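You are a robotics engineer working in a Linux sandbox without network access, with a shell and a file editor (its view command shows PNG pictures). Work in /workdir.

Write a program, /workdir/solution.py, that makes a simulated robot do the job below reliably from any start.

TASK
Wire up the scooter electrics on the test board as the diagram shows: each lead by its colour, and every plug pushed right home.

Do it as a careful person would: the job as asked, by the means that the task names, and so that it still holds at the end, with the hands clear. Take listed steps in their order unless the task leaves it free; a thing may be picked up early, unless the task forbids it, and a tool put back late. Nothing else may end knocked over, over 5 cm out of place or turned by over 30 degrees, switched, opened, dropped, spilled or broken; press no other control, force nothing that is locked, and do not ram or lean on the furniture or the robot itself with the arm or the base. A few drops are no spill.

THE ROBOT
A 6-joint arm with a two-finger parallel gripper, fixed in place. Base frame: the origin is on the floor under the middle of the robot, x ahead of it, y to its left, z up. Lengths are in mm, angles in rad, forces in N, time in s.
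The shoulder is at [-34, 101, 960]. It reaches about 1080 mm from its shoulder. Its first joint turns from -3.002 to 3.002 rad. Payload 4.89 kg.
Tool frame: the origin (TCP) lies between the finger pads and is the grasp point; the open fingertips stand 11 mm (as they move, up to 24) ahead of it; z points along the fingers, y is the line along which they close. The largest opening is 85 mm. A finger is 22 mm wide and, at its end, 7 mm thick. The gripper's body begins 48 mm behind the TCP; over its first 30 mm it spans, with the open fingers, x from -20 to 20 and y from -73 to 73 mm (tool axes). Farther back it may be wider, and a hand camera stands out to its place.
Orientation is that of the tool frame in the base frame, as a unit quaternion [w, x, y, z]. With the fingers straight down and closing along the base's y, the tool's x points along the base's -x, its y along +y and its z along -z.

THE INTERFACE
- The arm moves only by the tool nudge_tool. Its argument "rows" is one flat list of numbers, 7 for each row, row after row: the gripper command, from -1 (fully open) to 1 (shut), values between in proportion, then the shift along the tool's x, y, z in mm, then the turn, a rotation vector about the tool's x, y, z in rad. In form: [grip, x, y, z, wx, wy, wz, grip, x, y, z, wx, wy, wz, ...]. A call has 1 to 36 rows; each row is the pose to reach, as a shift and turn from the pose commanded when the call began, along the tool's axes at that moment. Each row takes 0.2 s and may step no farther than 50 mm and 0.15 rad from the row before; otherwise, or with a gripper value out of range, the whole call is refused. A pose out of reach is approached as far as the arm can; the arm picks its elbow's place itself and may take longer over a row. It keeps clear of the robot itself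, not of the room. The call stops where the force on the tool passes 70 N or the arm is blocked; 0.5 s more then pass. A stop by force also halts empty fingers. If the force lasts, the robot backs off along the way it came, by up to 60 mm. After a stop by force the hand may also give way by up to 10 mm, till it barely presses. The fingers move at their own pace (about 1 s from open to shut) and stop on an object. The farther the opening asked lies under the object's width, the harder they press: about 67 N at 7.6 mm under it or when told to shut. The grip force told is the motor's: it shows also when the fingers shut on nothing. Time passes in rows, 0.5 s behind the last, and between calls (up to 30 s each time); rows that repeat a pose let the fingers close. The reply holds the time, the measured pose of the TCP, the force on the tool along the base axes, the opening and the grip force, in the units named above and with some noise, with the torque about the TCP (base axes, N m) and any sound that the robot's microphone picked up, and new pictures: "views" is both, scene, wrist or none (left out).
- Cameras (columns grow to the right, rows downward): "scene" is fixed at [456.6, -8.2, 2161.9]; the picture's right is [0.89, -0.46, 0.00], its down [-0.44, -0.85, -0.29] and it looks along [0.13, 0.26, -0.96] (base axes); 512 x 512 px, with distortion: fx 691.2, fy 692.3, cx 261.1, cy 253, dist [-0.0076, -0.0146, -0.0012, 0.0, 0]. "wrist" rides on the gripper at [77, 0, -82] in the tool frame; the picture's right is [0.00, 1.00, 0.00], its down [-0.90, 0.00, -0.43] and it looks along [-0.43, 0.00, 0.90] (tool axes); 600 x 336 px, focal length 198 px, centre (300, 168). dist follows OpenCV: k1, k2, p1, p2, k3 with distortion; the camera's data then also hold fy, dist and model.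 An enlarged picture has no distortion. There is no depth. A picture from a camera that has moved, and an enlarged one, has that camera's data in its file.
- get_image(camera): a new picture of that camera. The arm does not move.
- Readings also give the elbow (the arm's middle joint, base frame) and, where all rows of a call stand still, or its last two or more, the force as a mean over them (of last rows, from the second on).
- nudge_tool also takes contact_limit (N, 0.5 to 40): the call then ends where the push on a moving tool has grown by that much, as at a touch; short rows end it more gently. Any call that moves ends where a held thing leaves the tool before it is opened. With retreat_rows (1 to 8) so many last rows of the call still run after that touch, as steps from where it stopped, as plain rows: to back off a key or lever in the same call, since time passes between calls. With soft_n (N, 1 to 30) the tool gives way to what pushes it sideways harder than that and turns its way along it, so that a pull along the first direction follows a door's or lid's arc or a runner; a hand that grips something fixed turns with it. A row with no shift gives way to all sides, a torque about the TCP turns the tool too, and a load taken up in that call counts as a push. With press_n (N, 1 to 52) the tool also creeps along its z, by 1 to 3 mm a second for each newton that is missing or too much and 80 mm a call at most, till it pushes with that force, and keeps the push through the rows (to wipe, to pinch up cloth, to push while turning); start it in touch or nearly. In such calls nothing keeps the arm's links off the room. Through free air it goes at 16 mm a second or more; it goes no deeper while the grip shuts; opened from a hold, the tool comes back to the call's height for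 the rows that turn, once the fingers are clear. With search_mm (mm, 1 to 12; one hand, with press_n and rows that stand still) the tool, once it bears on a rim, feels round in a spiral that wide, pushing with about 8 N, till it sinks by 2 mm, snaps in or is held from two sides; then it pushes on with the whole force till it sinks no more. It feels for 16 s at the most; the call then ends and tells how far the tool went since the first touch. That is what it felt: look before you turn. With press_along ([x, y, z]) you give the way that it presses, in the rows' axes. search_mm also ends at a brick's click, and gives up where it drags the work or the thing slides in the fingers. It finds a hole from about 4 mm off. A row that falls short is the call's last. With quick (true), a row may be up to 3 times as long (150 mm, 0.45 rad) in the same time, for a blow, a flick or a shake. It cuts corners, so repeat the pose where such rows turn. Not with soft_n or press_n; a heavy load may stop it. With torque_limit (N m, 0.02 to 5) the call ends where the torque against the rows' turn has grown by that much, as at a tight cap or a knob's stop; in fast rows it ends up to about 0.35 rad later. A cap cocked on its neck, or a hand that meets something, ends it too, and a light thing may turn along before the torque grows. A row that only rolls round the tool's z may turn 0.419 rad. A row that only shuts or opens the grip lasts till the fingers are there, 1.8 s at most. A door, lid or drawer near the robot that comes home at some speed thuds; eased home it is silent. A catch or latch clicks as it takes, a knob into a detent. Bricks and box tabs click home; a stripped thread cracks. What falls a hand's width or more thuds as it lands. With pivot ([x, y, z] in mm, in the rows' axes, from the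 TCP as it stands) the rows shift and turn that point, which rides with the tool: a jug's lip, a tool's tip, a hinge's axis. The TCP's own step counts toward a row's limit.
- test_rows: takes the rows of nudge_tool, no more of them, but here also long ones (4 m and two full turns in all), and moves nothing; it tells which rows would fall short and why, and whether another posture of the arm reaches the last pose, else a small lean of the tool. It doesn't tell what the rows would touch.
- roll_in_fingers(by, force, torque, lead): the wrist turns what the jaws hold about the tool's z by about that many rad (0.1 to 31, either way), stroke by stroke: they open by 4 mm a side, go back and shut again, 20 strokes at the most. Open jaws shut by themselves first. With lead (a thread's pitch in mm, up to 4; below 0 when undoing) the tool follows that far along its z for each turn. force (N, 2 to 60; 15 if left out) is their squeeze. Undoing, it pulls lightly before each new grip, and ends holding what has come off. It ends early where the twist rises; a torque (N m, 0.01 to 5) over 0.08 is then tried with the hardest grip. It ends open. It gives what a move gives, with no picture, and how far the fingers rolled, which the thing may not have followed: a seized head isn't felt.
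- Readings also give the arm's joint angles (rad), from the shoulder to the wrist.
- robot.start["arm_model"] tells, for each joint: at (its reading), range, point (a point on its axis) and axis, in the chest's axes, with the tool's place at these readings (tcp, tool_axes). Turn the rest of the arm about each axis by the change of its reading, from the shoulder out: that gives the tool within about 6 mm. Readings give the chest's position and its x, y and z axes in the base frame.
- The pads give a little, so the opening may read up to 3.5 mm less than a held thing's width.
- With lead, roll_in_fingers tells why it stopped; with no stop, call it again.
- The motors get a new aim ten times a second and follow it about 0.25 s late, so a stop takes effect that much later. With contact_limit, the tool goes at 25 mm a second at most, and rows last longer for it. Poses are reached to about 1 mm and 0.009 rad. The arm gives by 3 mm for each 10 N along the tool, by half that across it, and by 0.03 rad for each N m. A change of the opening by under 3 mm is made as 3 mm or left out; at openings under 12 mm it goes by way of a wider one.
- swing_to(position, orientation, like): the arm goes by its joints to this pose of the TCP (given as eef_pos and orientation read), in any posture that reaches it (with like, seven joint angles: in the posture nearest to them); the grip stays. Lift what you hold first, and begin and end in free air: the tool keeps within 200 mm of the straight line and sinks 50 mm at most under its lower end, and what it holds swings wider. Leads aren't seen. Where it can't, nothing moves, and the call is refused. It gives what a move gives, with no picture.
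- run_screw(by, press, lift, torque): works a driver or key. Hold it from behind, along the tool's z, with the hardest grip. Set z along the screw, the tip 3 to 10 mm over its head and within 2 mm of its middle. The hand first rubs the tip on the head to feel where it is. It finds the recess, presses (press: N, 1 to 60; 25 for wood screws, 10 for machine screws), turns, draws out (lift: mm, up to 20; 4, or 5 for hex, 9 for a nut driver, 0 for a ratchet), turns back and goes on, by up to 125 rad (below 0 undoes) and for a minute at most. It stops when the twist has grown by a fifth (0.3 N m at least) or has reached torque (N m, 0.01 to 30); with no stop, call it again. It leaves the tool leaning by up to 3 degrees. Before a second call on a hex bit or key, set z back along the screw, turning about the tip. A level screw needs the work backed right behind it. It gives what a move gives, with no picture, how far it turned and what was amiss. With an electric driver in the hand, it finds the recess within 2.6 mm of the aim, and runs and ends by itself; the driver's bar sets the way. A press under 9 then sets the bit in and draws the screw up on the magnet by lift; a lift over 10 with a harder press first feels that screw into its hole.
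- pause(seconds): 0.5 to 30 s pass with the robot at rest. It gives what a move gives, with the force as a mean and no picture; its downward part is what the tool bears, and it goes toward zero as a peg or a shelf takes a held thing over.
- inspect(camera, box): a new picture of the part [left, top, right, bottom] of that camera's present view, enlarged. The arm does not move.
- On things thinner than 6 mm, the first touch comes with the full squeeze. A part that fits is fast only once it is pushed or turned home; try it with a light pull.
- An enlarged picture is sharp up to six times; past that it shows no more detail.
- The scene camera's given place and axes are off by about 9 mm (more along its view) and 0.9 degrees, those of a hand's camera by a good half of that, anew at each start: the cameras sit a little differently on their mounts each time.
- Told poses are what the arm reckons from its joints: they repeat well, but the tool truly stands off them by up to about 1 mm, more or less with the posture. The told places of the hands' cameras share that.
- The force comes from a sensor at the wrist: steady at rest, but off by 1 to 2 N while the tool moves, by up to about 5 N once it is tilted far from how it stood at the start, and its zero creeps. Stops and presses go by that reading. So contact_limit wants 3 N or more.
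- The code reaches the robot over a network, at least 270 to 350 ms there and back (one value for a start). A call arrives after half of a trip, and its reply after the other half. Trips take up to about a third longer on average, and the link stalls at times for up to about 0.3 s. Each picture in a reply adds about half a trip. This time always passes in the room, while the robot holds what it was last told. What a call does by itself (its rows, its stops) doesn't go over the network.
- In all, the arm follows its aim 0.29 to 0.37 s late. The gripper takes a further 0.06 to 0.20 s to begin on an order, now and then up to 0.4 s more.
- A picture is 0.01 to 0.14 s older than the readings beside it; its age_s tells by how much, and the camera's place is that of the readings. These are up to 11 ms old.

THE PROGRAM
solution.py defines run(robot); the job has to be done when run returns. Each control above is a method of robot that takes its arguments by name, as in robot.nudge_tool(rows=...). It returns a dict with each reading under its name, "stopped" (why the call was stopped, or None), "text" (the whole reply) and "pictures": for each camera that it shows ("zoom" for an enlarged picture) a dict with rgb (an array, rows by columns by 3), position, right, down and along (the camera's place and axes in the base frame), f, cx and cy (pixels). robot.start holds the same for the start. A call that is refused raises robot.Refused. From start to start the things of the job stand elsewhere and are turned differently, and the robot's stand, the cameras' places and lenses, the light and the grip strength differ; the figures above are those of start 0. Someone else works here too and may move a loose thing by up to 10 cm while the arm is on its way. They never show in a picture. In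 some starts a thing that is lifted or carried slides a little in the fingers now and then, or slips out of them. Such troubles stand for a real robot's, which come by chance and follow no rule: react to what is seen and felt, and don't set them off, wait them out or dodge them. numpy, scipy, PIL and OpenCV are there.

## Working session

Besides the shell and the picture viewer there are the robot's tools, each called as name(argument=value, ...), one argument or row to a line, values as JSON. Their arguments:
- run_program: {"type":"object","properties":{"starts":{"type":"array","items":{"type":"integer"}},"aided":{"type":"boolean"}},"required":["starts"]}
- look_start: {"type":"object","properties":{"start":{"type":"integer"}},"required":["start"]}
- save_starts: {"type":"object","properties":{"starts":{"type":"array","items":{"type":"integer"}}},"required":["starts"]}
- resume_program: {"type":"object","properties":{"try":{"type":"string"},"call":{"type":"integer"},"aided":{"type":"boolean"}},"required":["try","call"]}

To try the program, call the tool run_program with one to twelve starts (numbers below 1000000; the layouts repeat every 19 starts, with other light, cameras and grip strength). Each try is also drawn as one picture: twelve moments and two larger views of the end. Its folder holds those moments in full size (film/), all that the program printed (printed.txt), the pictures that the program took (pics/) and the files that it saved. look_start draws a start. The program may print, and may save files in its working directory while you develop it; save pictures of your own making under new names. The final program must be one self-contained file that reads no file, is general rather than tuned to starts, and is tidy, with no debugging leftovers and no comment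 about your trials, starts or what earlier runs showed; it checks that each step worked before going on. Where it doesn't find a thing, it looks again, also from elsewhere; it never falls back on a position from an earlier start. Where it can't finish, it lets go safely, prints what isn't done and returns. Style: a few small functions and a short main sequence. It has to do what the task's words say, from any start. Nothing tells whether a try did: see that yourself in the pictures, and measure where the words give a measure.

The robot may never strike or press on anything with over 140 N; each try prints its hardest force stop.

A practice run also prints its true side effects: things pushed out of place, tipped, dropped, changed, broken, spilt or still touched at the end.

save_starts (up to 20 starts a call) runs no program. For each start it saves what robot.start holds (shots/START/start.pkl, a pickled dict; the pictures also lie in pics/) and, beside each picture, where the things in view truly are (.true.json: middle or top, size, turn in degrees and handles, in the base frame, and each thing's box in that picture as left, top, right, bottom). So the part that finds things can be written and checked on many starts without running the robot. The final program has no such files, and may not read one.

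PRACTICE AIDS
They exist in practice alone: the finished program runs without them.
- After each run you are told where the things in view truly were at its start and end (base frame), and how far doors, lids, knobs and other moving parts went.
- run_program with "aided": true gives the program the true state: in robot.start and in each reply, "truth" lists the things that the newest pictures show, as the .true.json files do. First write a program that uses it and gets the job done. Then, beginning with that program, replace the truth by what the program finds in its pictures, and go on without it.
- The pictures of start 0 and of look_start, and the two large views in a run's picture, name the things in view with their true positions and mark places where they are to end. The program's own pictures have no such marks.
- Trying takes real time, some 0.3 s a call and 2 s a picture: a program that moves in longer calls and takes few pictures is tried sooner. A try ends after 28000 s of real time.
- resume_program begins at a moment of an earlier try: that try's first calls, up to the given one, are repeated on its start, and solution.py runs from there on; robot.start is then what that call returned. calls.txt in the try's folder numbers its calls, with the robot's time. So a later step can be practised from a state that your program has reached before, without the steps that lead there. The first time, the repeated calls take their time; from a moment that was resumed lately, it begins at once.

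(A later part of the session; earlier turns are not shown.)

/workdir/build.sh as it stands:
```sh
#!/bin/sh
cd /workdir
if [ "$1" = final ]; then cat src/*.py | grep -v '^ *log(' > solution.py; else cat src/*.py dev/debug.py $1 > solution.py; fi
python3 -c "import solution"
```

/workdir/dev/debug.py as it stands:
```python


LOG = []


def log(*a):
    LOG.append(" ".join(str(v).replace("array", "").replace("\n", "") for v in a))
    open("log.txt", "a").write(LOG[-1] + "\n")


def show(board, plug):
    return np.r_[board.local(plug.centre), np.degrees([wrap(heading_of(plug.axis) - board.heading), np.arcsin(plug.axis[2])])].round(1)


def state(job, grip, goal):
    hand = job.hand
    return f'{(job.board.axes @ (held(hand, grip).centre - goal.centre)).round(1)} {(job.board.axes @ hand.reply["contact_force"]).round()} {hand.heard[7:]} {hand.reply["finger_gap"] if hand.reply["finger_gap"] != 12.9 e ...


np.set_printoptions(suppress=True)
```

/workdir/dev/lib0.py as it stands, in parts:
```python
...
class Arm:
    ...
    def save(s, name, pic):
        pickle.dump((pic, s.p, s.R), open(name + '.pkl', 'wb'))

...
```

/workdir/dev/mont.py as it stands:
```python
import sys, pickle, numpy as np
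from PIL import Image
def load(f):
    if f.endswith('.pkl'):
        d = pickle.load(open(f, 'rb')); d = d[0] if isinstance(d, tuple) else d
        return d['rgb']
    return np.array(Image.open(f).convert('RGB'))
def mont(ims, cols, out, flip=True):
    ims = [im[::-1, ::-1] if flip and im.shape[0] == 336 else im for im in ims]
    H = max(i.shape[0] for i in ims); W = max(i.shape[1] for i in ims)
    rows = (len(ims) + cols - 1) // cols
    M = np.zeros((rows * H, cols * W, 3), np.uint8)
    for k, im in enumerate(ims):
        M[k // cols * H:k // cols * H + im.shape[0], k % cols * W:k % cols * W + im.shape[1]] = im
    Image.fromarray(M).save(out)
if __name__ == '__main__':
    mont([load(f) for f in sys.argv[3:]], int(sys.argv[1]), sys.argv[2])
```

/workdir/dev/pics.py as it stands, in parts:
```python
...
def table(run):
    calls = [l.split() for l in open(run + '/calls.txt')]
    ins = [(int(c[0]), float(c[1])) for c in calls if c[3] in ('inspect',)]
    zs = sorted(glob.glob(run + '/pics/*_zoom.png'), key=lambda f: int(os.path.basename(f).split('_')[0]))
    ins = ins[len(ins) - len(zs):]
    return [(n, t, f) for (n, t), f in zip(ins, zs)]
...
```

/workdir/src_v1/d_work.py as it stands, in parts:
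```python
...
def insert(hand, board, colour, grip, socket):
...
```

```bash
cd /workdir && sed -n 425,980p solution.py
```

```text
        areas = [(weight, (along >= a) & (along <= b) & (aside >= c) & (aside <= d)) for weight, a, b, c, d in pattern]
        scores.append(cv2.filter2D(mask, -1, sum(weight * area / area.sum() for weight, area in areas)))
    return np.array(scores)


def table_grid(board, middle, half_width, half_depth, height, step):
    along, depth, _ = board.local(middle)
    return Frame(board.at(along, depth, height), board.heading).grid(half_width, half_depth, step)


def others(view, colour, among=COLOURS):
    """1 where a lead of another colour shows."""
    return np.max([view.mask(other) * (other != colour) for other in {colour, *among}], 0)


def spot_plugs(view, colour, board, middle, half_width, half_depth, step=1.5):
    """The plugs of a colour that lie on the table around a point, the clearest first."""
    grid = table_grid(board, middle, half_width, half_depth, PLUG_RADIUS, step)
    depth, turns = board.local(grid)[..., 1], np.radians(np.arange(0, 360, 10))
    disc = cv2.getStructuringElement(cv2.MORPH_ELLIPSE, (int(8 / step) | 1,) * 2)
    mask = cv2.morphologyEx(view.sample(view.mask(colour), grid) * (depth < 0), cv2.MORPH_CLOSE, disc)
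    thick = step * ndimage.distance_transform_edt(mask > 0.5) > PLUG_RADIUS - 1.3
    scores = match(mask, PLUG_PATTERN, turns, step)
    best, plugs = scores.max(0) - 0.25 * ~ndimage.binary_dilation(thick, iterations=int(9 / step)), []
    while best.max() > 0.75:
        row, column = np.unravel_index(best.argmax(), best.shape)
        plug = Plug(grid[row, column], direction(board.heading - np.pi / 2 + turns[scores[:, row, column].argmax()]))
        offset = grid - plug.centre
        best[(np.abs(offset @ plug.axis + 7) < 38) & (np.abs(np.cross(offset, plug.axis)[..., 2]) < 11)] = 0
        plugs += [plug] if BENCH_FRONT + 10 < depth[row, column] < -16 else []
    return plugs


def spot_cord(views, colour, board, middle, half_width, half_depth, step=1.5):
    """Points of a cord with room for a finger on each side, its headings there and how clear they are."""
    grid = table_grid(board, middle, half_width, half_depth, CORD_RADIUS, step)
    turns = np.radians(np.arange(0, 180, 10))
    scores = np.max([match(view.sample(view.mask(colour), grid), CORD_PATTERN, turns, step)
                     - 6 * match(view.sample(others(view, colour), grid), FINGER_PATTERN, turns, step)
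                     for view in views], 0)
    best = scores.max(0)
    found = (best > 0.4) & (best == ndimage.maximum_filter(best, 3)) & (board.local(grid)[..., 1] < -30)
    if not found.any():
        raise Failed("the cord is nowhere free to take")
    return grid[found], board.heading - np.pi / 2 + turns[scores.argmax(0)[found]], best[found]


def outline(view, plug, held):
    """Points on a plug's edges in a view, with outward normals. The fingers hide a held plug's sides."""
    rings = [(13.7, 6.4, angle) for angle in (8, 22, 36, 50)]
    rings += [(-14, 6.45, angle) for angle in ((20, 35, 48, 60) if held else (90, 105, 120))]
    rings += [(-22, 3.2, 90), (-23.5, 3.0, 90), (-24, 2.95, 110), (-24, 2.95, 125)]
    rings += [] if held else [(along, 6.4, 90) for along in (-12, -6, -2, 2, 6, 11)]
    along, radius, angle = np.array(rings + [(t, r, -a) for t, r, a in rings]).T[..., None]
    cos, sin = np.cos(np.radians(angle)), np.sin(np.radians(angle))
    sight = unit(plug.centre - view.eye)
    side, slant = unit(np.cross(plug.axis, sight)), plug.axis @ sight
    top = np.copysign(1, slant) * np.cross(plug.axis, side)
    points = plug.centre + along * plug.axis + radius * (cos * top + sin * side)
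    return points, unit(cos * np.cross(sight, side) + max(abs(slant), 0.05) * sin * side)


def fit_plug(views, colour, guess, slack, held=False):
    """The pose near a guess that best fits a plug's edges, and the share of the edges that it finds.

    slack says how far off the guess may well be: sideways, lengthways, in height, heading and tilt."""
    frame = Frame(guess.centre, heading_of(guess.axis))

    def posed(x):
        return Plug(frame.at(*x[:3]), direction(frame.heading + x[3], np.arcsin(guess.axis[2]) + x[4]))

    def misses(x, edges):
        return np.concatenate([np.where(seen, ((outline(view, posed(x), held)[0] - view.eye) * normals).sum(1), 9)
                               for view, normals, seen in edges])

    def errors(x, edges, scale):
        return np.r_[np.arctan(misses(x, edges) / scale), x / slack]

    x, tints = np.zeros(5), [view.tint(colour) for view in views]
    for reach in (4.0, 3.0, 2.0, 1.2, 0.8):
        edges = []
        for view, tint in zip(views, tints):
            points, normals = outline(view, posed(x), held)
            offsets, heights = find_edges(view, tint, points, normals, reach)
            rays = unit(points + offsets[:, None] * normals - view.eye)
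            edges.append((view, unit(normals - rays * (normals * rays).sum(1, keepdims=True)), heights > 0.05))
        x = least_squares(errors, x, args=(edges, reach / 2.5), x_scale=slack).x
    return posed(x), np.mean(np.abs(misses(x, edges)) < 0.5)


# ---------------------------------------------------------------- planning

# seated: sockets that are done; freed: leads known to lie under no other; holds: where cords were taken.
Job = namedtuple("Job", "hand board wiring seated freed holds")
GRIP_BACK = 2.5  # the fingers' middle lies this far behind the plug's
CARRY_HEIGHT, CARRY_DEPTH, TRAVEL_HEIGHT = 58.0, -85.0, 170.0
LOOP_DEPTH, CLEAR_DEPTH = -165.0, -195.0  # plugged-in leads hang out so far; clear of them and of the edge
STATIONS = (40, 200, 370, 540, 700)  # places along the board from which the table is looked over
SNAG = 7.0  # a pull that means a cord is caught


def home(board, socket):
    return Plug(board.at(SOCKETS[socket], -PLUG_FACE, SOCKET_HEIGHT), direction(board.heading))


def open_sockets(job, colour):
    return [socket for socket in job.wiring[colour] if socket not in job.seated]


def anchors(job, colour):
    return [home(job.board, socket).centre for socket in job.wiring[colour] if socket in job.seated]


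def span_middle(job, colour):
    return SOCKETS[list(job.wiring[colour])].mean()


def grip_pose(plug, lean):
    """Where the tool stands to grip a plug low and by its middle."""
    heading = heading_of(plug.axis)
    reach = FINGER_LENGTH + (FINGER_HALF_WIDTH * np.sin(lean) - PLUG_RADIUS + 0.6) / np.cos(lean)
    return Pose(plug.centre - GRIP_BACK * plug.axis - reach * tool_axes(heading, lean)[:, 2], heading, lean)


def fits(job, pose):
    """Whether the arm can take a pose, with the hand clear of the board."""
    along, depth, height = job.board.local(pose.position + HAND_CORNERS @ tool_axes(*pose[1:]).T).T
    hits = (along > -75) & (along < 795) & (depth > np.where(height < 15, -13, -3)) & (height < 140)
    cramped = np.linalg.norm((pose.position - job.hand.shoulder)[:2]) < ARM_FOLDED
    return not (hits.any() or cramped) and job.hand.reaches(pose) and abs(job.hand.wrist_angle(pose)) < WRIST_RANGE


def lean_for(job, plug, socket):
    """The least lean with which the hand can both take a plug and set it in a socket, or None."""
    return next((lean for lean in np.arange(LEAN, 0.52, 0.05) if fits(job, grip_pose(plug, lean))
                 and job.hand.reaches(grip_pose(home(job.board, socket), lean))), None)


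def under_loop(job, colour, point):
    """Whether a point lies where another lead hangs from its sockets."""
    along, depth, _ = job.board.local(point)
    spans = [SOCKETS[list(ends)] for other, ends in job.wiring.items()
             if other != colour and job.seated.issuperset(ends)]
    return any(np.hypot((along - span.mean()) / (np.ptp(span) / 2 + 20), depth / LOOP_DEPTH) < 1 for span in spans)


def next_end(job, colour, plugs, trailing):
    """A plug and its socket. The end that leads on the way goes first, so that the cord stays untwisted."""
    sockets = open_sockets(job, colour)
    plugs = sorted(plugs, key=lambda plug: job.board.local(plug.centre)[0])
    rightwards = SOCKETS[sockets].mean() > np.mean([job.board.local(plug.centre)[0] for plug in plugs])
    side = -1 if rightwards != trailing else 0
    return plugs[side], sockets[side]


def free_spot(job, colour, views, sockets, lag=0.0):
    """A pose on clear table for the plugs of some sockets, laid down by a hand that is a lag behind them."""
    board, middle, pair = job.board, SOCKETS[sockets].mean(), len(sockets) == 2
    spread, stagger = (55, 2 * lag - CORD_LENGTH) if pair else (0, 0)
    masks = [others(view, colour) for view in views]
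    patch = np.meshgrid(np.arange(-35 - spread, 36 + spread, 4.0), np.arange(-45 - stagger, 36, 3.0))

    def cost(spot):
        frame, grasp = Frame(spot.centre, heading_of(spot.axis)), spot.centre - lag * spot.axis
        landings = [Plug(frame.at(aside, -back), spot.axis) for aside in {-spread, spread} for back in {0, stagger}]
        along, depth, _ = board.local(np.array([plug.centre for plug in landings])).T
        if (board.local(grasp)[1] < BENCH_FRONT - 25 or along.min() < -220 or depth.min() < -210 or depth.max() > -50
                or any(np.linalg.norm(grasp - anchor) + 25 * abs(wrap(heading_of(grasp - anchor) - frame.heading))
                       > CORD_LENGTH - lag - 10 for anchor in anchors(job, colour))):
            return np.inf
        clutter = np.min([view.sample(mask, frame.at(*patch), 0.3) for view, mask in zip(views, masks)], 0).mean()
        unfit = any(lean_for(job, plug, sockets[0]) is None for plug in landings)
        covered = any(under_loop(job, colour, plug.centre) for plug in landings)
        way = np.linalg.norm(spot.centre - board.at(middle, -110))
        turn = abs(wrap(frame.heading - board.heading))
        return 30 * clutter + 10 * unfit + covered / 2 + way / 400 + (0.4 if pair else 0.1) * turn

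    return min((Plug(board.at(along, depth, PLUG_RADIUS), direction(board.heading + turn))
                for along in np.r_[middle, np.arange(max(middle - 300, -160), middle + 300, 20)]
                for depth in (-100, -80, -120, -150, -180) for turn in (0, -0.75, 0.75, -1.5, 1.5)), key=cost)


# ---------------------------------------------------------------- looking for leads

def fly_to(job, pose):
    """Goes to a pose high over the table, first rising clear of the board and of the robot itself."""
    hand = job.hand
    along, depth, height = job.board.local(hand.position)
    clear = job.board.at(along, max(depth, CLEAR_DEPTH), max(height, TRAVEL_HEIGHT))
    if not hand.move(hand.shifted(clear - hand.position), pose):
        hand.move(pose)


def overview(job, along):
    target = job.board.at(along, -160)
    fly_to(job, job.hand.vantage(target, job.board.heading, 0.1, 330, 0.2))
    return job.hand.look(target, 1.5)


def table_grey(job):
    view = overview(job, 200)
    grid = table_grid(job.board, job.board.at(200, -130), 250, 100, 0, 4)
    return np.median(view.sample(view.picture["rgb"], grid).reshape(-1, 3), 0)


def find_plugs(job, colour):
    """Looks along the table until it has seen a lead's loose plugs from near: the views and the plugs."""
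    board, wanted, views, plugs = job.board, len(open_sockets(job, colour)), [], []
    for along in sorted(STATIONS, key=lambda along: abs(along - span_middle(job, colour))):
        views.append(overview(job, along))
        plugs += [plug for plug in spot_plugs(views[-1], colour, board, board.at(along, -150), 330, 160)
                  if abs(np.clip(board.local(plug.centre)[0], STATIONS[0], STATIONS[-1]) - along) < 150
                  and all(np.linalg.norm(plug.centre - known.centre) > 20 for known in plugs)]
        if len(plugs) >= wanted:
            break
    return views, plugs[:wanted]


def look_down(job, point, heading):
    fly_to(job, job.hand.vantage(point, heading, 0.0, 270, 0.05))
    return job.hand.look(point, 2.5)


def crowded(job, view, colour, plug):
    """Whether a cord crosses over a plug, or a plugged-in one is in the fingers' way down to it."""
    frame = Frame(plug.centre, heading_of(plug.axis))
    aside, along = np.meshgrid(np.arange(-20, 20.1, 1.0), np.arange(-17, 10, 1.0))
    fixed = others(view, colour, [other for other in job.wiring if anchors(job, other)])
    hanging = np.mean([view.sample(fixed, frame.at(aside, along - 0.2 * up, up)) for up in (-3, 12, 27)])
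    beside = view.sample(view.mask(colour), frame.at(aside, along))[np.abs(aside) > 11].mean()
    over = view.sample(others(view, colour), frame.at(aside, along + 4))[np.abs(aside) < 4].mean()
    return hanging > 0.03 or beside > 0.15 or over > 0.05


def examine(job, colour, plug, socket, insist):
    """Measures a loose plug from above and from behind, and makes sure that the fingers have room."""
    hand = job.hand
    heading = job.board.heading if lean_for(job, plug, socket) is None else heading_of(plug.axis)
    above = look_down(job, plug.centre, heading)
    plugs = spot_plugs(above, colour, job.board, plug.centre, 45, 45, 1.0) or [plug]
    centre, axis = min(plugs, key=lambda seen: np.linalg.norm(seen.centre - plug.centre))
    plug, _ = max((fit_plug([above], colour, Plug(centre, way), [5, 5, 0.3, 0.3, 0.01]) for way in (axis, -axis)),
                  key=lambda fit: fit[1])
    lean = lean_for(job, plug, socket)
    if lean is None or crowded(job, above, colour, plug) and not insist:
        raise Failed("the fingers cannot get at the plug")
    pose = grip_pose(plug, lean)
    hand.move(pose._replace(position=pose.position + 75 * UP - 35 * plug.axis))
    behind = hand.look(plug.centre - 10 * plug.axis, 2.8)
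    plug, share = fit_plug([above, behind], colour, plug, [5, 5, 5, 0.3, 0.1])
    if share < 0.65:
        raise Failed("the plug is not where it was seen")
    return plug


def plug_at(job, colour, socket):
    """The plug of a colour that stands in a socket, however deep, or None."""
    hand, goal = job.hand, home(job.board, socket)
    fly_to(job, hand.vantage(goal.centre, job.board.heading, 0.1, 230, 0.1))
    view = hand.look(goal.centre, 4)
    drooping = Plug(goal.centre - 5 * goal.axis - 2.5 * UP, direction(job.board.heading, 0.13))
    plug, share = max((fit_plug([view], colour, guess, [1, 4, 0.3, 0.1, 0.05]) for guess in (goal, drooping)),
                      key=lambda fit: fit[1])
    return plug if share > 0.45 else None


def is_home(job, plug):
    return plug is not None and job.board.local(plug.centre)[1] > -PLUG_FACE - PLUG_PLAY


# ---------------------------------------------------------------- handling plugs

def come_down(hand, pose, opening):
    """Lowers the open fingers gently round something."""
    hand.gap = opening
    hand.move(pose._replace(position=pose.position + 45 * UP))
    hand.move(pose, step=5, limit=5)
    if np.linalg.norm(hand.position - pose.position) > 4.5:
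        raise Failed("the fingers met something on their way down")


def shut_on(hand, least, most):
    """Shuts the fingers on something whose width lies between least and most."""
    if not least < hand.grip(SHUT) < most:
        raise Failed(f"the fingers shut to {hand.reply['finger_gap']} mm")


def pick(job, plug, socket):
    """Grips a plug and returns its pose in the tool's frame."""
    hand = job.hand
    sunk = max(PLUG_RADIUS - job.board.local(plug.centre)[2], 0)
    plug = Plug(plug.centre + sunk * UP, plug.axis if abs(plug.axis[2]) > 0.1 else direction(heading_of(plug.axis)))
    lean = lean_for(job, plug, socket)
    if lean is None:
        raise Failed("the fingers cannot get at the plug")
    come_down(hand, grip_pose(plug, lean), AJAR)
    shut_on(hand, 11.5, 14)
    return Plug((plug.centre - hand.position) @ hand.axes, plug.axis @ hand.axes)


def held(hand, grip):
    return Plug(hand.position + hand.axes @ grip.centre, hand.axes @ grip.axis)


def holding(grip, centre, heading):
    """The pose in which a held plug lies level with its middle at a point."""
    _, y, z = grip.axis
    heading, lean = heading - np.arcsin(y), np.arctan2(z, -grip.axis[0])
    return Pose(centre - tool_axes(heading, lean) @ grip.centre, heading, lean)


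def still_holds(hand, least=11.0):
    if hand.reply["finger_gap"] < least:
        raise Failed("it slipped out of the fingers")


def set_down(job, grip, spot):
    """Lays the held plug on the table."""
    hand = job.hand
    hand.move(holding(grip, spot.centre + (CARRY_HEIGHT - PLUG_RADIUS) * UP, heading_of(spot.axis)),
              step=20, limit=2 * SNAG)
    hand.move(hand.shifted((PLUG_RADIUS - job.board.local(held(hand, grip).centre)[2]) * UP), step=5, limit=5)


def carry(job, grip, socket):
    """Brings the held plug in line with a socket; where its cord catches, lays it back."""
    hand, board, start = job.hand, job.board, held(job.hand, grip)
    along, depth, _ = board.local(start.centre)
    goal = home(board, socket)
    free = hand.move(holding(grip, board.at(along, min(depth, -45), CARRY_HEIGHT), heading_of(start.axis)),
                     holding(grip, board.at(SOCKETS[socket], CARRY_DEPTH, CARRY_HEIGHT), board.heading),
                     holding(grip, goal.centre - 22 * goal.axis, board.heading), step=20, limit=SNAG)
    still_holds(hand)
    if not free:
        set_down(job, grip, start)
        raise Failed("the cord caught on something")


def check_grip(job, colour, grip):
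    """Measures how the plug sits in the fingers; None if it has slid too far to be put in."""
    hand, plug = job.hand, held(job.hand, grip)
    view = hand.look(plug.centre - 4 * plug.axis, 3.8)
    seen, share = max((fit_plug([view], colour, Plug(plug.centre, direction(heading_of(plug.axis), tilt)),
                                [3, 2.5, 0.8, 0.015, 0.15], held=True) for tilt in (0, -0.25, 0.25)),
                      key=lambda fit: fit[1])
    grip = Plug((seen.centre - hand.position) @ hand.axes, seen.axis @ hand.axes)
    slid = abs((seen.centre - plug.centre) @ plug.axis)
    return grip if share > 0.55 and slid < 4 and 0.1 < holding(grip, seen.centre, 0).lean < 0.6 else None


def start_pin(job, grip, socket):
    """Sets the held plug's pin gently in a socket; returns how far the plug is still short of home."""
    hand, goal = job.hand, home(job.board, socket)
    hand.heard = ""
    hand.move(holding(grip, goal.centre - 14 * goal.axis, job.board.heading), step=4)
    hand.move(holding(grip, goal.centre - 4 * goal.axis, job.board.heading), step=1.5, limit=12)
    still_holds(hand)
    if (goal.centre - held(hand, grip).centre) @ goal.axis > PIN_STARTED:
        hand.feel_for_hole(goal.axis)
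        hand.ease_off(goal.axis)
    return (goal.centre - held(hand, grip).centre) @ goal.axis


def push_home(hand, way, short):
    """Pushes a plug that is so far short of home ever harder; True once it is heard to snap in."""
    end = hand.position @ way + short
    for force in (28, 40, 52):
        hand.move(hand.shifted((max(short, 0) + GIVE * force + 1) * way), step=1.5,
                  limit=force if force <= 40 else None)
        hand.ease_off(way)
        short = end - hand.position @ way
        if "snap" in hand.heard:
            return True
        still_holds(hand)
    return False


def let_go(job):
    """Opens the fingers and draws them back."""
    hand = job.hand
    if hand.gap == SHUT:
        hand.grip(AJAR)
    if job.board.local(hand.position)[2] < 100:
        back = -hand.axes[:, 2]
        hand.move(hand.shifted(15 * back), hand.shifted(40 * back), hand.shifted(85 * back), step=25)
    hand.gap = AJAR


def lay_back(job, colour, views, grip, socket):
    """Draws the held plug straight back from a socket and lays it on clear table."""
    job.hand.move(job.hand.shifted(-30 * direction(job.board.heading)), step=3)
    still_holds(job.hand)
    set_down(job, grip, free_spot(job, colour, views, [socket]))


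def settle(job, colour, views, socket):
    """Counts a socket as done if its plug is home, and takes out a plug that is not; False if it is empty."""
    plug = plug_at(job, colour, socket)
    if is_home(job, plug):
        job.seated.add(socket)
    elif plug is not None:
        lay_back(job, colour, views, pick(job, plug, socket), socket)
    return plug is not None


def plug_in(job, colour, views, plug, socket):
    """Takes a loose plug and pushes it home in a socket."""
    first_grip = pick(job, plug, socket)
    carry(job, first_grip, socket)
    job.freed.add(colour)
    grip = check_grip(job, colour, first_grip)
    short = np.inf if grip is None else start_pin(job, grip, socket)
    if short > PIN_STARTED:
        lay_back(job, colour, views, first_grip, socket)
        raise Failed("the pin did not go in")
    if not push_home(job.hand, direction(job.board.heading), short):
        let_go(job)
        settle(job, colour, views, socket)
        raise Failed("the plug was not heard to snap in")
    job.seated.add(socket)


# ---------------------------------------------------------------- handling cords

def choose_hold(job, colour, cord, ends):
    """Where to take a cord: by its middle, or close behind the plug if its other end is plugged in."""
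    points, headings, clearness = cord
    nearest = np.linalg.norm(points[:, None] - ends, axis=-1).min(1)
    overhang = BENCH_FRONT - job.board.local(points)[:, 1]
    tried = sum(np.linalg.norm(points - hold, axis=1) < 12 for hold in job.holds)
    costs = np.abs(nearest - (50 if anchors(job, colour) else 170)) - 50 * np.minimum(clearness, 0.75)
    for k in np.argsort(costs + 35 * (np.abs(overhang - 8) < 14) + 25 * tried + 300 * (nearest < 38)):
        for heading in sorted(headings[k] + np.array([0, np.pi]), key=lambda h: abs(wrap(h - job.board.heading))):
            for lean in (0.0, 0.25, 0.5):
                height = 0.5 + FINGER_HALF_WIDTH * np.sin(lean) - 14 * (overhang[k] > 22)
                tips = points[k] + (height - CORD_RADIUS) * UP
                pose = Pose(tips - FINGER_LENGTH * tool_axes(heading, lean)[:, 2], heading, lean)
                if fits(job, pose):
                    return points[k], pose
    raise Failed("the cord is out of the hand's reach")


def find_hold(job, colour, views, plugs):
    """Looks ever closer for a hold on a cord: its place, the hand's pose and the way to the nearest loose end."""
    board = job.board
    cord = spot_cord(views, colour, board, board.at(SOCKETS[-1] / 2, -180), 620, 180)
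    behind = (anchors(job, colour) or [board.at(SOCKETS[-1] / 2, -1e5)])[0]
    ends = [plug.centre for plug in plugs] or [max(cord[0], key=lambda point: np.linalg.norm(point - behind))]
    point, pose = choose_hold(job, colour, cord, ends)
    for reach in (85, 25):
        cord = spot_cord([look_down(job, point, board.heading)], colour, board, point, reach, reach)
        point, pose = choose_hold(job, colour, cord, ends)
    return point, pose, min(ends - point, key=np.linalg.norm)


def tow(job, colour, views, plugs, insist):
    """Lifts a lead by its cord until its loose plugs hang free, and trails them on to clear table."""
    hand, board, pair = job.hand, job.board, not anchors(job, colour)
    point, pose, ahead = find_hold(job, colour, views, plugs)
    lag = max(CORD_LENGTH + 10 - np.linalg.norm(ahead), 150) if pair else min(np.linalg.norm(ahead), 90)
    if lag > 200 and not insist:
        raise Failed("the cord's middle is not free")
    spot = free_spot(job, colour, views, open_sockets(job, colour), lag)
    heading = pose.heading + wrap(heading_of(spot.axis) - heading_of(ahead))
    if pair:
        heading = min(heading_of(spot.axis) + np.array([-np.pi, np.pi]) / 2,
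                      key=lambda h: abs(wrap(h - pose.heading)) + 2 * abs(wrap(h - board.heading)))
    job.holds.append(point)
    come_down(hand, pose, NARROW)
    shut_on(hand, 0.5, 4.5)
    tip = spot.centre + 30 * spot.axis + (FINGER_LENGTH - PLUG_RADIUS + 5) * UP
    arc = [Pose(tip + (lag + 30) * direction(heading_of(-spot.axis), angle), heading, pose.lean)
           for angle in np.linspace(np.pi / 2, 0, 7)]
    lifted = board.at(board.local(point)[0], CLEAR_DEPTH, lag + 85) if pair else arc[0].position
    if not hand.move(hand.stretched(pose._replace(position=lifted)), step=20, limit=SNAG):
        still_holds(hand, 0.5)
        hand.move(pose, step=20, limit=SNAG)
        raise Failed("the cord caught on something")
    job.freed.add(colour)
    hand.move(hand.stretched(arc[0]._replace(position=arc[0].position + 30 * pair * UP)), step=25)
    still_holds(hand, 0.5)
    if not hand.move(*map(hand.stretched, arc), step=20):
        hand.move(hand.shifted((arc[-1].position - hand.position) * UP), step=20, limit=SNAG)
    hand.grip(OPEN if pair else AJAR)  # a loop may spring up and lodge on a finger that stays near


# ---------------------------------------------------------------- the job

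def advance(job, colour, attempt):
    """Plugs in one end of a lead, or lays the lead where that can be done.

    After setbacks it takes the other end or lays the lead elsewhere, and in the end is less choosy."""
    views, plugs = find_plugs(job, colour)
    sockets = open_sockets(job, colour)
    if len(plugs) < len(sockets) and any(settle(job, colour, views, socket) for socket in sockets):
        return
    insist = attempt > 5
    covered = colour not in job.freed and any(under_loop(job, colour, plug.centre) for plug in plugs)
    if not plugs or attempt % 3 == 2 or covered and not insist:
        tow(job, colour, views, plugs, insist)
    else:
        plug, socket = next_end(job, colour, plugs, trailing=attempt > 3 and attempt % 3 == 1)
        plug_in(job, colour, views, examine(job, colour, plug, socket, insist), socket)


def wire_one_end(job, colour):
    """Gets one more plug of a lead home; False if many attempts fail."""
    done = len(job.seated)
    for attempt in range(14):
        try:
            advance(job, colour, attempt)
        except (Failed, job.hand.robot.Refused) as trouble:
            print(f"Setback with the {colour} lead: {trouble}.")
        let_go(job)
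        if len(job.seated) > done:
            return True
    return False


def check_sockets(job):
    """Goes over the sockets that count as done, and strikes off those whose plug is not right home."""
    colours = {socket: colour for colour, ends in job.wiring.items() for socket in ends}
    for socket in sorted(job.seated):
        if not is_home(job, plug_at(job, colours[socket], socket)):
            job.seated.remove(socket)


def wire_board(job):
    """Wires the leads from the middle of the board outwards, and goes over what is left."""
    for _ in range(3):
        for colour in sorted(job.wiring, key=lambda colour: abs(span_middle(job, colour) - SOCKETS[-1] / 2)):
            while open_sockets(job, colour) and wire_one_end(job, colour):
                pass
        check_sockets(job)
        if len(job.seated) == len(SOCKETS):
            break


def run(robot):
    hand = Hand(robot)
    try:
        job = Job(hand, find_board(hand), {}, set(), set(), [])
        hand.grey = table_grey(job)
        job.wiring.update(read_diagram(hand, job.board))
        wire_board(job)
        overview(job, SOCKETS[-1] / 2)
    except (Failed, robot.Refused) as trouble:
        print(f"Not done: {trouble}.")
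        return
    left = [colour for colour in job.wiring if open_sockets(job, colour)]
    print(f"Not done: these leads are not right home: {', '.join(left)}." if left else "All leads are plugged in.")
```

```bash
cd /workdir && ./build.sh
```

```text
(no output)
```

run_program(
  starts=[600018,300031,400013],
)

```text
start 600018: the program ran to its end; ended at 637 s after 297 calls; force stops 0; side effects: none; picture: runs/031_start600018/film.png
truly, at the start (base frame, mm): yellow lead middle [349.0, 476.0, 743.0]; yellow plug middle [353.0, 574.0, 746.0], turned -24.0 degrees; yellow plug middle [418.0, 545.0, 746.0], turned -24.0 degrees; red lead middle [442.0, 342.0, 743.0]; red plug middle [468.0, 438.0, 746.0], turned -37.0 degrees; red plug middle [525.0, 395.0, 746.0], turned -37.0 degrees; white lead middle [523.0, 298.0, 743.0]; white plug middle [579.0, 380.0, 746.0], turned -56.0 degrees; white plug middle [619.0, 320.0, 746.0], turned -56.0 degrees; purple lead middle [659.0, 233.0, 743.0]; purple plug middle [712.0, 315.0, 746.0], turned -55.0 degrees; purple plug middle [754.0, 256.0, 746.0], turned -55.0 degrees; blue lead middle [778.0, 95.0, 743.0]; blue plug middle [818.0, 185.0, 746.0], turned -45.0 degrees; blue plug middle [869.0, 134.0, 746.0], turned -45.0 degrees; green lead middle [823.0, -51.0, 743.0]
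truly, at the end (base frame, mm): yellow lead middle [555.0, 430.0, 766.0]; yellow plug middle [539.0, 553.0, 782.0], turned -45.0 degrees; yellow plug middle [677.0, 416.0, 782.0], turned -46.0 degrees; red lead middle [654.0, 329.0, 764.0]; red plug middle [642.0, 451.0, 782.0], turned -45.0 degrees; red plug middle [776.0, 317.0, 782.0], turned -46.0 degrees; white lead middle [463.0, 510.0, 764.0]; white plug middle [472.0, 621.0, 781.0], turned -45.0 degrees; white plug middle [575.0, 518.0, 782.0], turned -45.0 degrees; purple lead middle [878.0, 97.0, 766.0]; purple plug middle [882.0, 210.0, 782.0], turned -45.0 degrees; purple plug middle [992.0, 101.0, 782.0], turned -45.0 degrees; blue lead middle [725.0, 258.0, 768.0]; blue plug middle [713.0, 380.0, 782.0], turned -44.0 degrees; blue plug middle [847.0, 246.0, 782.0], turned -45.0 degrees; green lead middle [818.0, 162.0, 767.0]
All leads are plugged in.

start 300031: the program ran to its end; ended at 643 s after 296 calls; force stops 0; side effects: none; picture: runs/031_start300031/film.png
truly, at the start (base frame, mm): yellow lead middle [446.0, 381.0, 743.0]; yellow plug middle [422.0, 477.0, 746.0], turned -8.0 degrees; yellow plug middle [494.0, 467.0, 746.0], turned -8.0 degrees; red lead middle [540.0, 371.0, 743.0]; red plug middle [577.0, 463.0, 746.0], turned -43.0 degrees; red plug middle [629.0, 414.0, 746.0], turned -43.0 degrees; white lead middle [623.0, 234.0, 743.0]; white plug middle [651.0, 329.0, 746.0], turned -38.0 degrees; white plug middle [708.0, 285.0, 746.0], turned -38.0 degrees; purple lead middle [703.0, 142.0, 743.0]; purple plug middle [746.0, 231.0, 746.0], turned -47.0 degrees; purple plug middle [795.0, 178.0, 746.0], turned -47.0 degrees; blue lead middle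 [796.0, 68.0, 743.0]; blue plug middle [827.0, 161.0, 746.0], turned -39.0 degrees; blue plug middle [883.0, 116.0, 746.0], turned -39.0 degrees; green lead middle [910.0, -40.0, 743.0]
truly, at the end (base frame, mm): yellow lead middle [590.0, 394.0, 766.0]; yellow plug middle [575.0, 518.0, 782.0], turned -45.0 degrees; yellow plug middle [712.0, 380.0, 781.0], turned -45.0 degrees; red lead middle [690.0, 294.0, 763.0]; red plug middle [677.0, 416.0, 782.0], turned -45.0 degrees; red plug middle [811.0, 282.0, 782.0], turned -46.0 degrees; white lead middle [499.0, 474.0, 765.0]; white plug middle [507.0, 585.0, 782.0], turned -45.0 degrees; white plug middle [610.0, 483.0, 782.0], turned -45.0 degrees; purple lead middle [914.0, 62.0, 765.0]; purple plug middle [918.0, 175.0, 782.0], turned -45.0 degrees; purple plug middle [1027.0, 66.0, 782.0], turned -45.0 degrees; blue lead middle [760.0, 223.0, 766.0]; blue plug middle [748.0, 345.0, 782.0], turned -44.0 degrees; blue plug middle [882.0, 211.0, 782.0], turned -45.0 degrees; green lead middle [854.0, 126.0, 766.0]
All leads are plugged in.

start 400013: the program ran to its end; ended at 606 s after 284 calls; force stops 0; side effects: none; picture: runs/031_start400013/film.png
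truly, at the start (base frame, mm): yellow lead middle [285.0, 536.0, 743.0]; yellow plug middle [332.0, 623.0, 746.0], turned -50.0 degrees; yellow plug middle [378.0, 568.0, 746.0], turned -50.0 degrees; red lead middle [364.0, 319.0, 742.0]; red plug middle [416.0, 403.0, 746.0], turned -54.0 degrees; red plug middle [459.0, 345.0, 746.0], turned -54.0 degrees; white lead middle [473.0, 367.0, 743.0]; white plug middle [522.0, 453.0, 746.0], turned -51.0 degrees; white plug middle [567.0, 397.0, 746.0], turned -51.0 degrees; purple lead middle [543.0, 214.0, 743.0]; purple plug middle [559.0, 311.0, 746.0], turned -31.0 degrees; purple plug middle [621.0, 274.0, 746.0], turned -31.0 degrees; blue lead middle [514.0, 158.0, 743.0]; blue plug middle [556.0, 248.0, 747.0], turned -45.0 degrees; blue plug middle [605.0, 195.0, 746.0], turned -46.0 degrees; green lead middle [688.0, 142.0, 743.0]
truly, at the end (base frame, mm): yellow lead middle [449.0, 465.0, 767.0]; yellow plug middle [433.0, 589.0, 782.0], turned -45.0 degrees; yellow plug middle [571.0, 451.0, 782.0], turned -46.0 degrees; red lead middle [548.0, 364.0, 765.0]; red plug middle [536.0, 486.0, 782.0], turned -45.0 degrees; red plug middle [670.0, 352.0, 782.0], turned -46.0 degrees; white lead middle [358.0, 544.0, 765.0]; white plug middle [366.0, 656.0, 782.0], turned -45.0 degrees; white plug middle [469.0, 553.0, 782.0], turned -45.0 degrees; purple lead middle [772.0, 132.0, 765.0]; purple plug middle [776.0, 246.0, 782.0], turned -45.0 degrees; purple plug middle [886.0, 136.0, 782.0], turned -45.0 degrees; blue lead middle [618.0, 294.0, 767.0]; blue plug middle [607.0, 415.0, 782.0], turned -45.0 degrees; blue plug middle [741.0, 281.0, 782.0], turned -45.0 degrees; green lead middle [712.0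, 197.0, 766.0]
All leads are plugged in.
```

```bash
cd /workdir && grep survey runs/031_start600018/log.txt; for r in 030_start300031 030_start400013; do echo $r; python3 - <<E
import sys,json; sys.path.insert(0,'dev')
import pics
T=pics.table('runs/$r')
print(' '.join(f"{n}:{json.load(open(f[:-4]+'.json'))['f']/198.3:.1f}" for n,t,f in T))
E
done; sed -n 30,40p runs/030_start300031/calls.txt | cut -c1-200
```

```text
survey 0 13 [489.9 639.8 730.7] 0.7849 [ 0.0284  0.23   -0.1963 -0.0004  0.0025 -0.0026] 0.4
survey 0 12 [489.8 639.9 730.7] 0.7849 [ 0.0343  0.1878 -0.1972 -0.0003  0.0029 -0.0026] 0.4
survey 0 33 [483.2 630.1 740.8] 0.7851 [ -3.0502   1.9891 -15.1628  -0.0019   0.0051  -0.0029] 0.7
survey 0 33 [483.2 630.1 740.8] 0.7851 [ -3.0574   1.987  -15.1788  -0.0019   0.0051  -0.0029] 0.8
survey 0 33 [483.2 630.1 740.8] 0.7851 [ -3.0595   1.9895 -15.178   -0.0019   0.0051  -0.0029] 0.8
030_start300031
2:2.2 4:2.2 6:2.2 8:2.2 10:2.2 12:2.2 14:2.2 16:2.2 18:2.2 20:1.5 22:1.8 24:1.5 26:1.5 28:2.5 30:2.8 35:3.8 48:4.0 58:1.5 60:1.5 63:2.5 65:2.8 67:1.5 69:1.5 71:2.5 73:2.5 83:1.5 86:2.5 88:2.8 94:3.8 102:1.5 104:2.5 106:2.8 111:3.8 119:1.5 121:1.5 123:2.5 125:2.8 130:3.8 138:1.5 140:1.5 142:2.5 144:2.8 149:3.8 157:1.5 159:1.5 161:2.5 163:2.8 168:3.8 176:1.5 178:2.5 180:2.8 185:3.8 193:1.5 195:1.5 197:2.5 199:2.8 204:3.8 212:1.5 214:2.5 216:2.8 221:3.8 229:1.5 231:1.5 233:2.5 235:2.5 245:1.5 247:2.5 249:2.8 254:3.8 262:1.5 264:2.5 266:2.8 271:3.8 278:1.5 280:1.5 282:1.5 284:2.5 286:2.5 296:1.5 298:2.5 300:2.8 305:3.8 313:1.5 315:2.5 317:2.8 322:3.8 330:4.0 332:4.0 334:4.0 336:4.0 338:4.0 340:4.0 342:4.0 344:4.0 346:4.0 348:4.0 350:4.0 352:4.0 354:1.5
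030_start400013
2:2.2 4:2.2 6:2.2 8:2.2 10:2.2 12:2.2 14:2.2 16:2.2 18:2.2 20:1.5 22:1.8 24:1.5 26:1.5 28:2.5 30:2.8 35:3.8 43:1.5 45:2.5 47:2.8 52:3.8 59:1.5 61:2.5 63:2.8 68:3.8 75:1.5 77:2.5 79:2.8 84:3.8 92:1.5 94:1.5 96:2.5 98:2.8 103:3.8 110:1.5 112:2.5 114:2.8 119:3.8 126:1.5 128:2.5 130:2.8 135:3.8 143:1.5 145:2.5 147:2.8 152:3.8 160:1.5 162:1.5 164:1.5 166:2.5 168:2.5 178:1.5 180:2.5 182:2.8 187:3.8 198:4.0 208:1.5 210:2.5 212:2.5 222:1.5 224:2.5 226:2.8 231:3.8 239:1.5 241:2.5 243:2.8 248:3.8 255:1.5 257:1.5 259:2.5 261:2.5 271:1.5 273:2.5 275:2.8 280:3.8 287:1.5 289:2.5 291:2.8 296:3.8 303:4.0 305:4.0 307:4.0 309:4.0 311:4.0 313:4.0 315:4.0 317:4.0 319:4.0 321:4.0 323:4.0 325:4.0 327:1.5
30 49.1 s inspect
31 50.8 s nudge_tool
32 53.6 s nudge_tool
33 55.6 s nudge_tool
34 69.7 s nudge_tool
35 70.0 s inspect
36 72.0 s nudge_tool
37 74.4 s nudge_tool
38 92.0 s nudge_tool
39 93.2 s nudge_tool
40 96.1 s nudge_tool
```

```bash
cd /workdir && python3 dev/pics.py runs/030_start300031 3 tmp/a.png 30 35 48 && python3 dev/pics.py runs/030_start400013 3 tmp/b.png 182 187 198 && python3 dev/pics.py runs/031_start300031 3 tmp/c.png 30 35 52 && python3 -c "
from PIL import Image
ims=[Image.open(f'tmp/{k}.png') for k in 'abc'];m=Image.new('RGB',(1800,1008))
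for k,i in enumerate(ims): m.paste(i,(0,336*k))
m.resize((1500,840)).save('tmp/m.png')"; sed -n 35,48p runs/030_start300031/calls.txt; sed -n 187,198p runs/030_start400013/calls.txt; sed -n 35,43p runs/031_start300031/calls.txt; ls runs/030_start300031
```

```text
3
3
3
35 70.0 s inspect
36 72.0 s nudge_tool
37 74.4 s nudge_tool
38 92.0 s nudge_tool
39 93.2 s nudge_tool
40 96.1 s nudge_tool
41 97.3 s nudge_tool
42 100.5 s nudge_tool
43 104.3 s nudge_tool
44 106.3 s nudge_tool
45 108.6 s nudge_tool
46 110.6 s nudge_tool
47 112.2 s nudge_tool
48 112.5 s inspect
187 404.6 s inspect
188 406.3 s nudge_tool
189 408.6 s nudge_tool
190 411.7 s nudge_tool
191 412.9 s nudge_tool
192 416.2 s nudge_tool
193 419.7 s nudge_tool
194 421.7 s nudge_tool
195 423.9 s nudge_tool
196 425.7 s nudge_tool
197 427.2 s nudge_tool
198 427.6 s inspect
35 72.9 s inspect
36 74.6 s nudge_tool
37 77.0 s nudge_tool
38 80.5 s nudge_tool
39 81.7 s nudge_tool
40 83.5 s nudge_tool
41 85.3 s nudge_tool
42 87.3 s nudge_tool
43 87.7 s inspect
calls.txt
film
film.png
pics
printed.txt
solution.py
```

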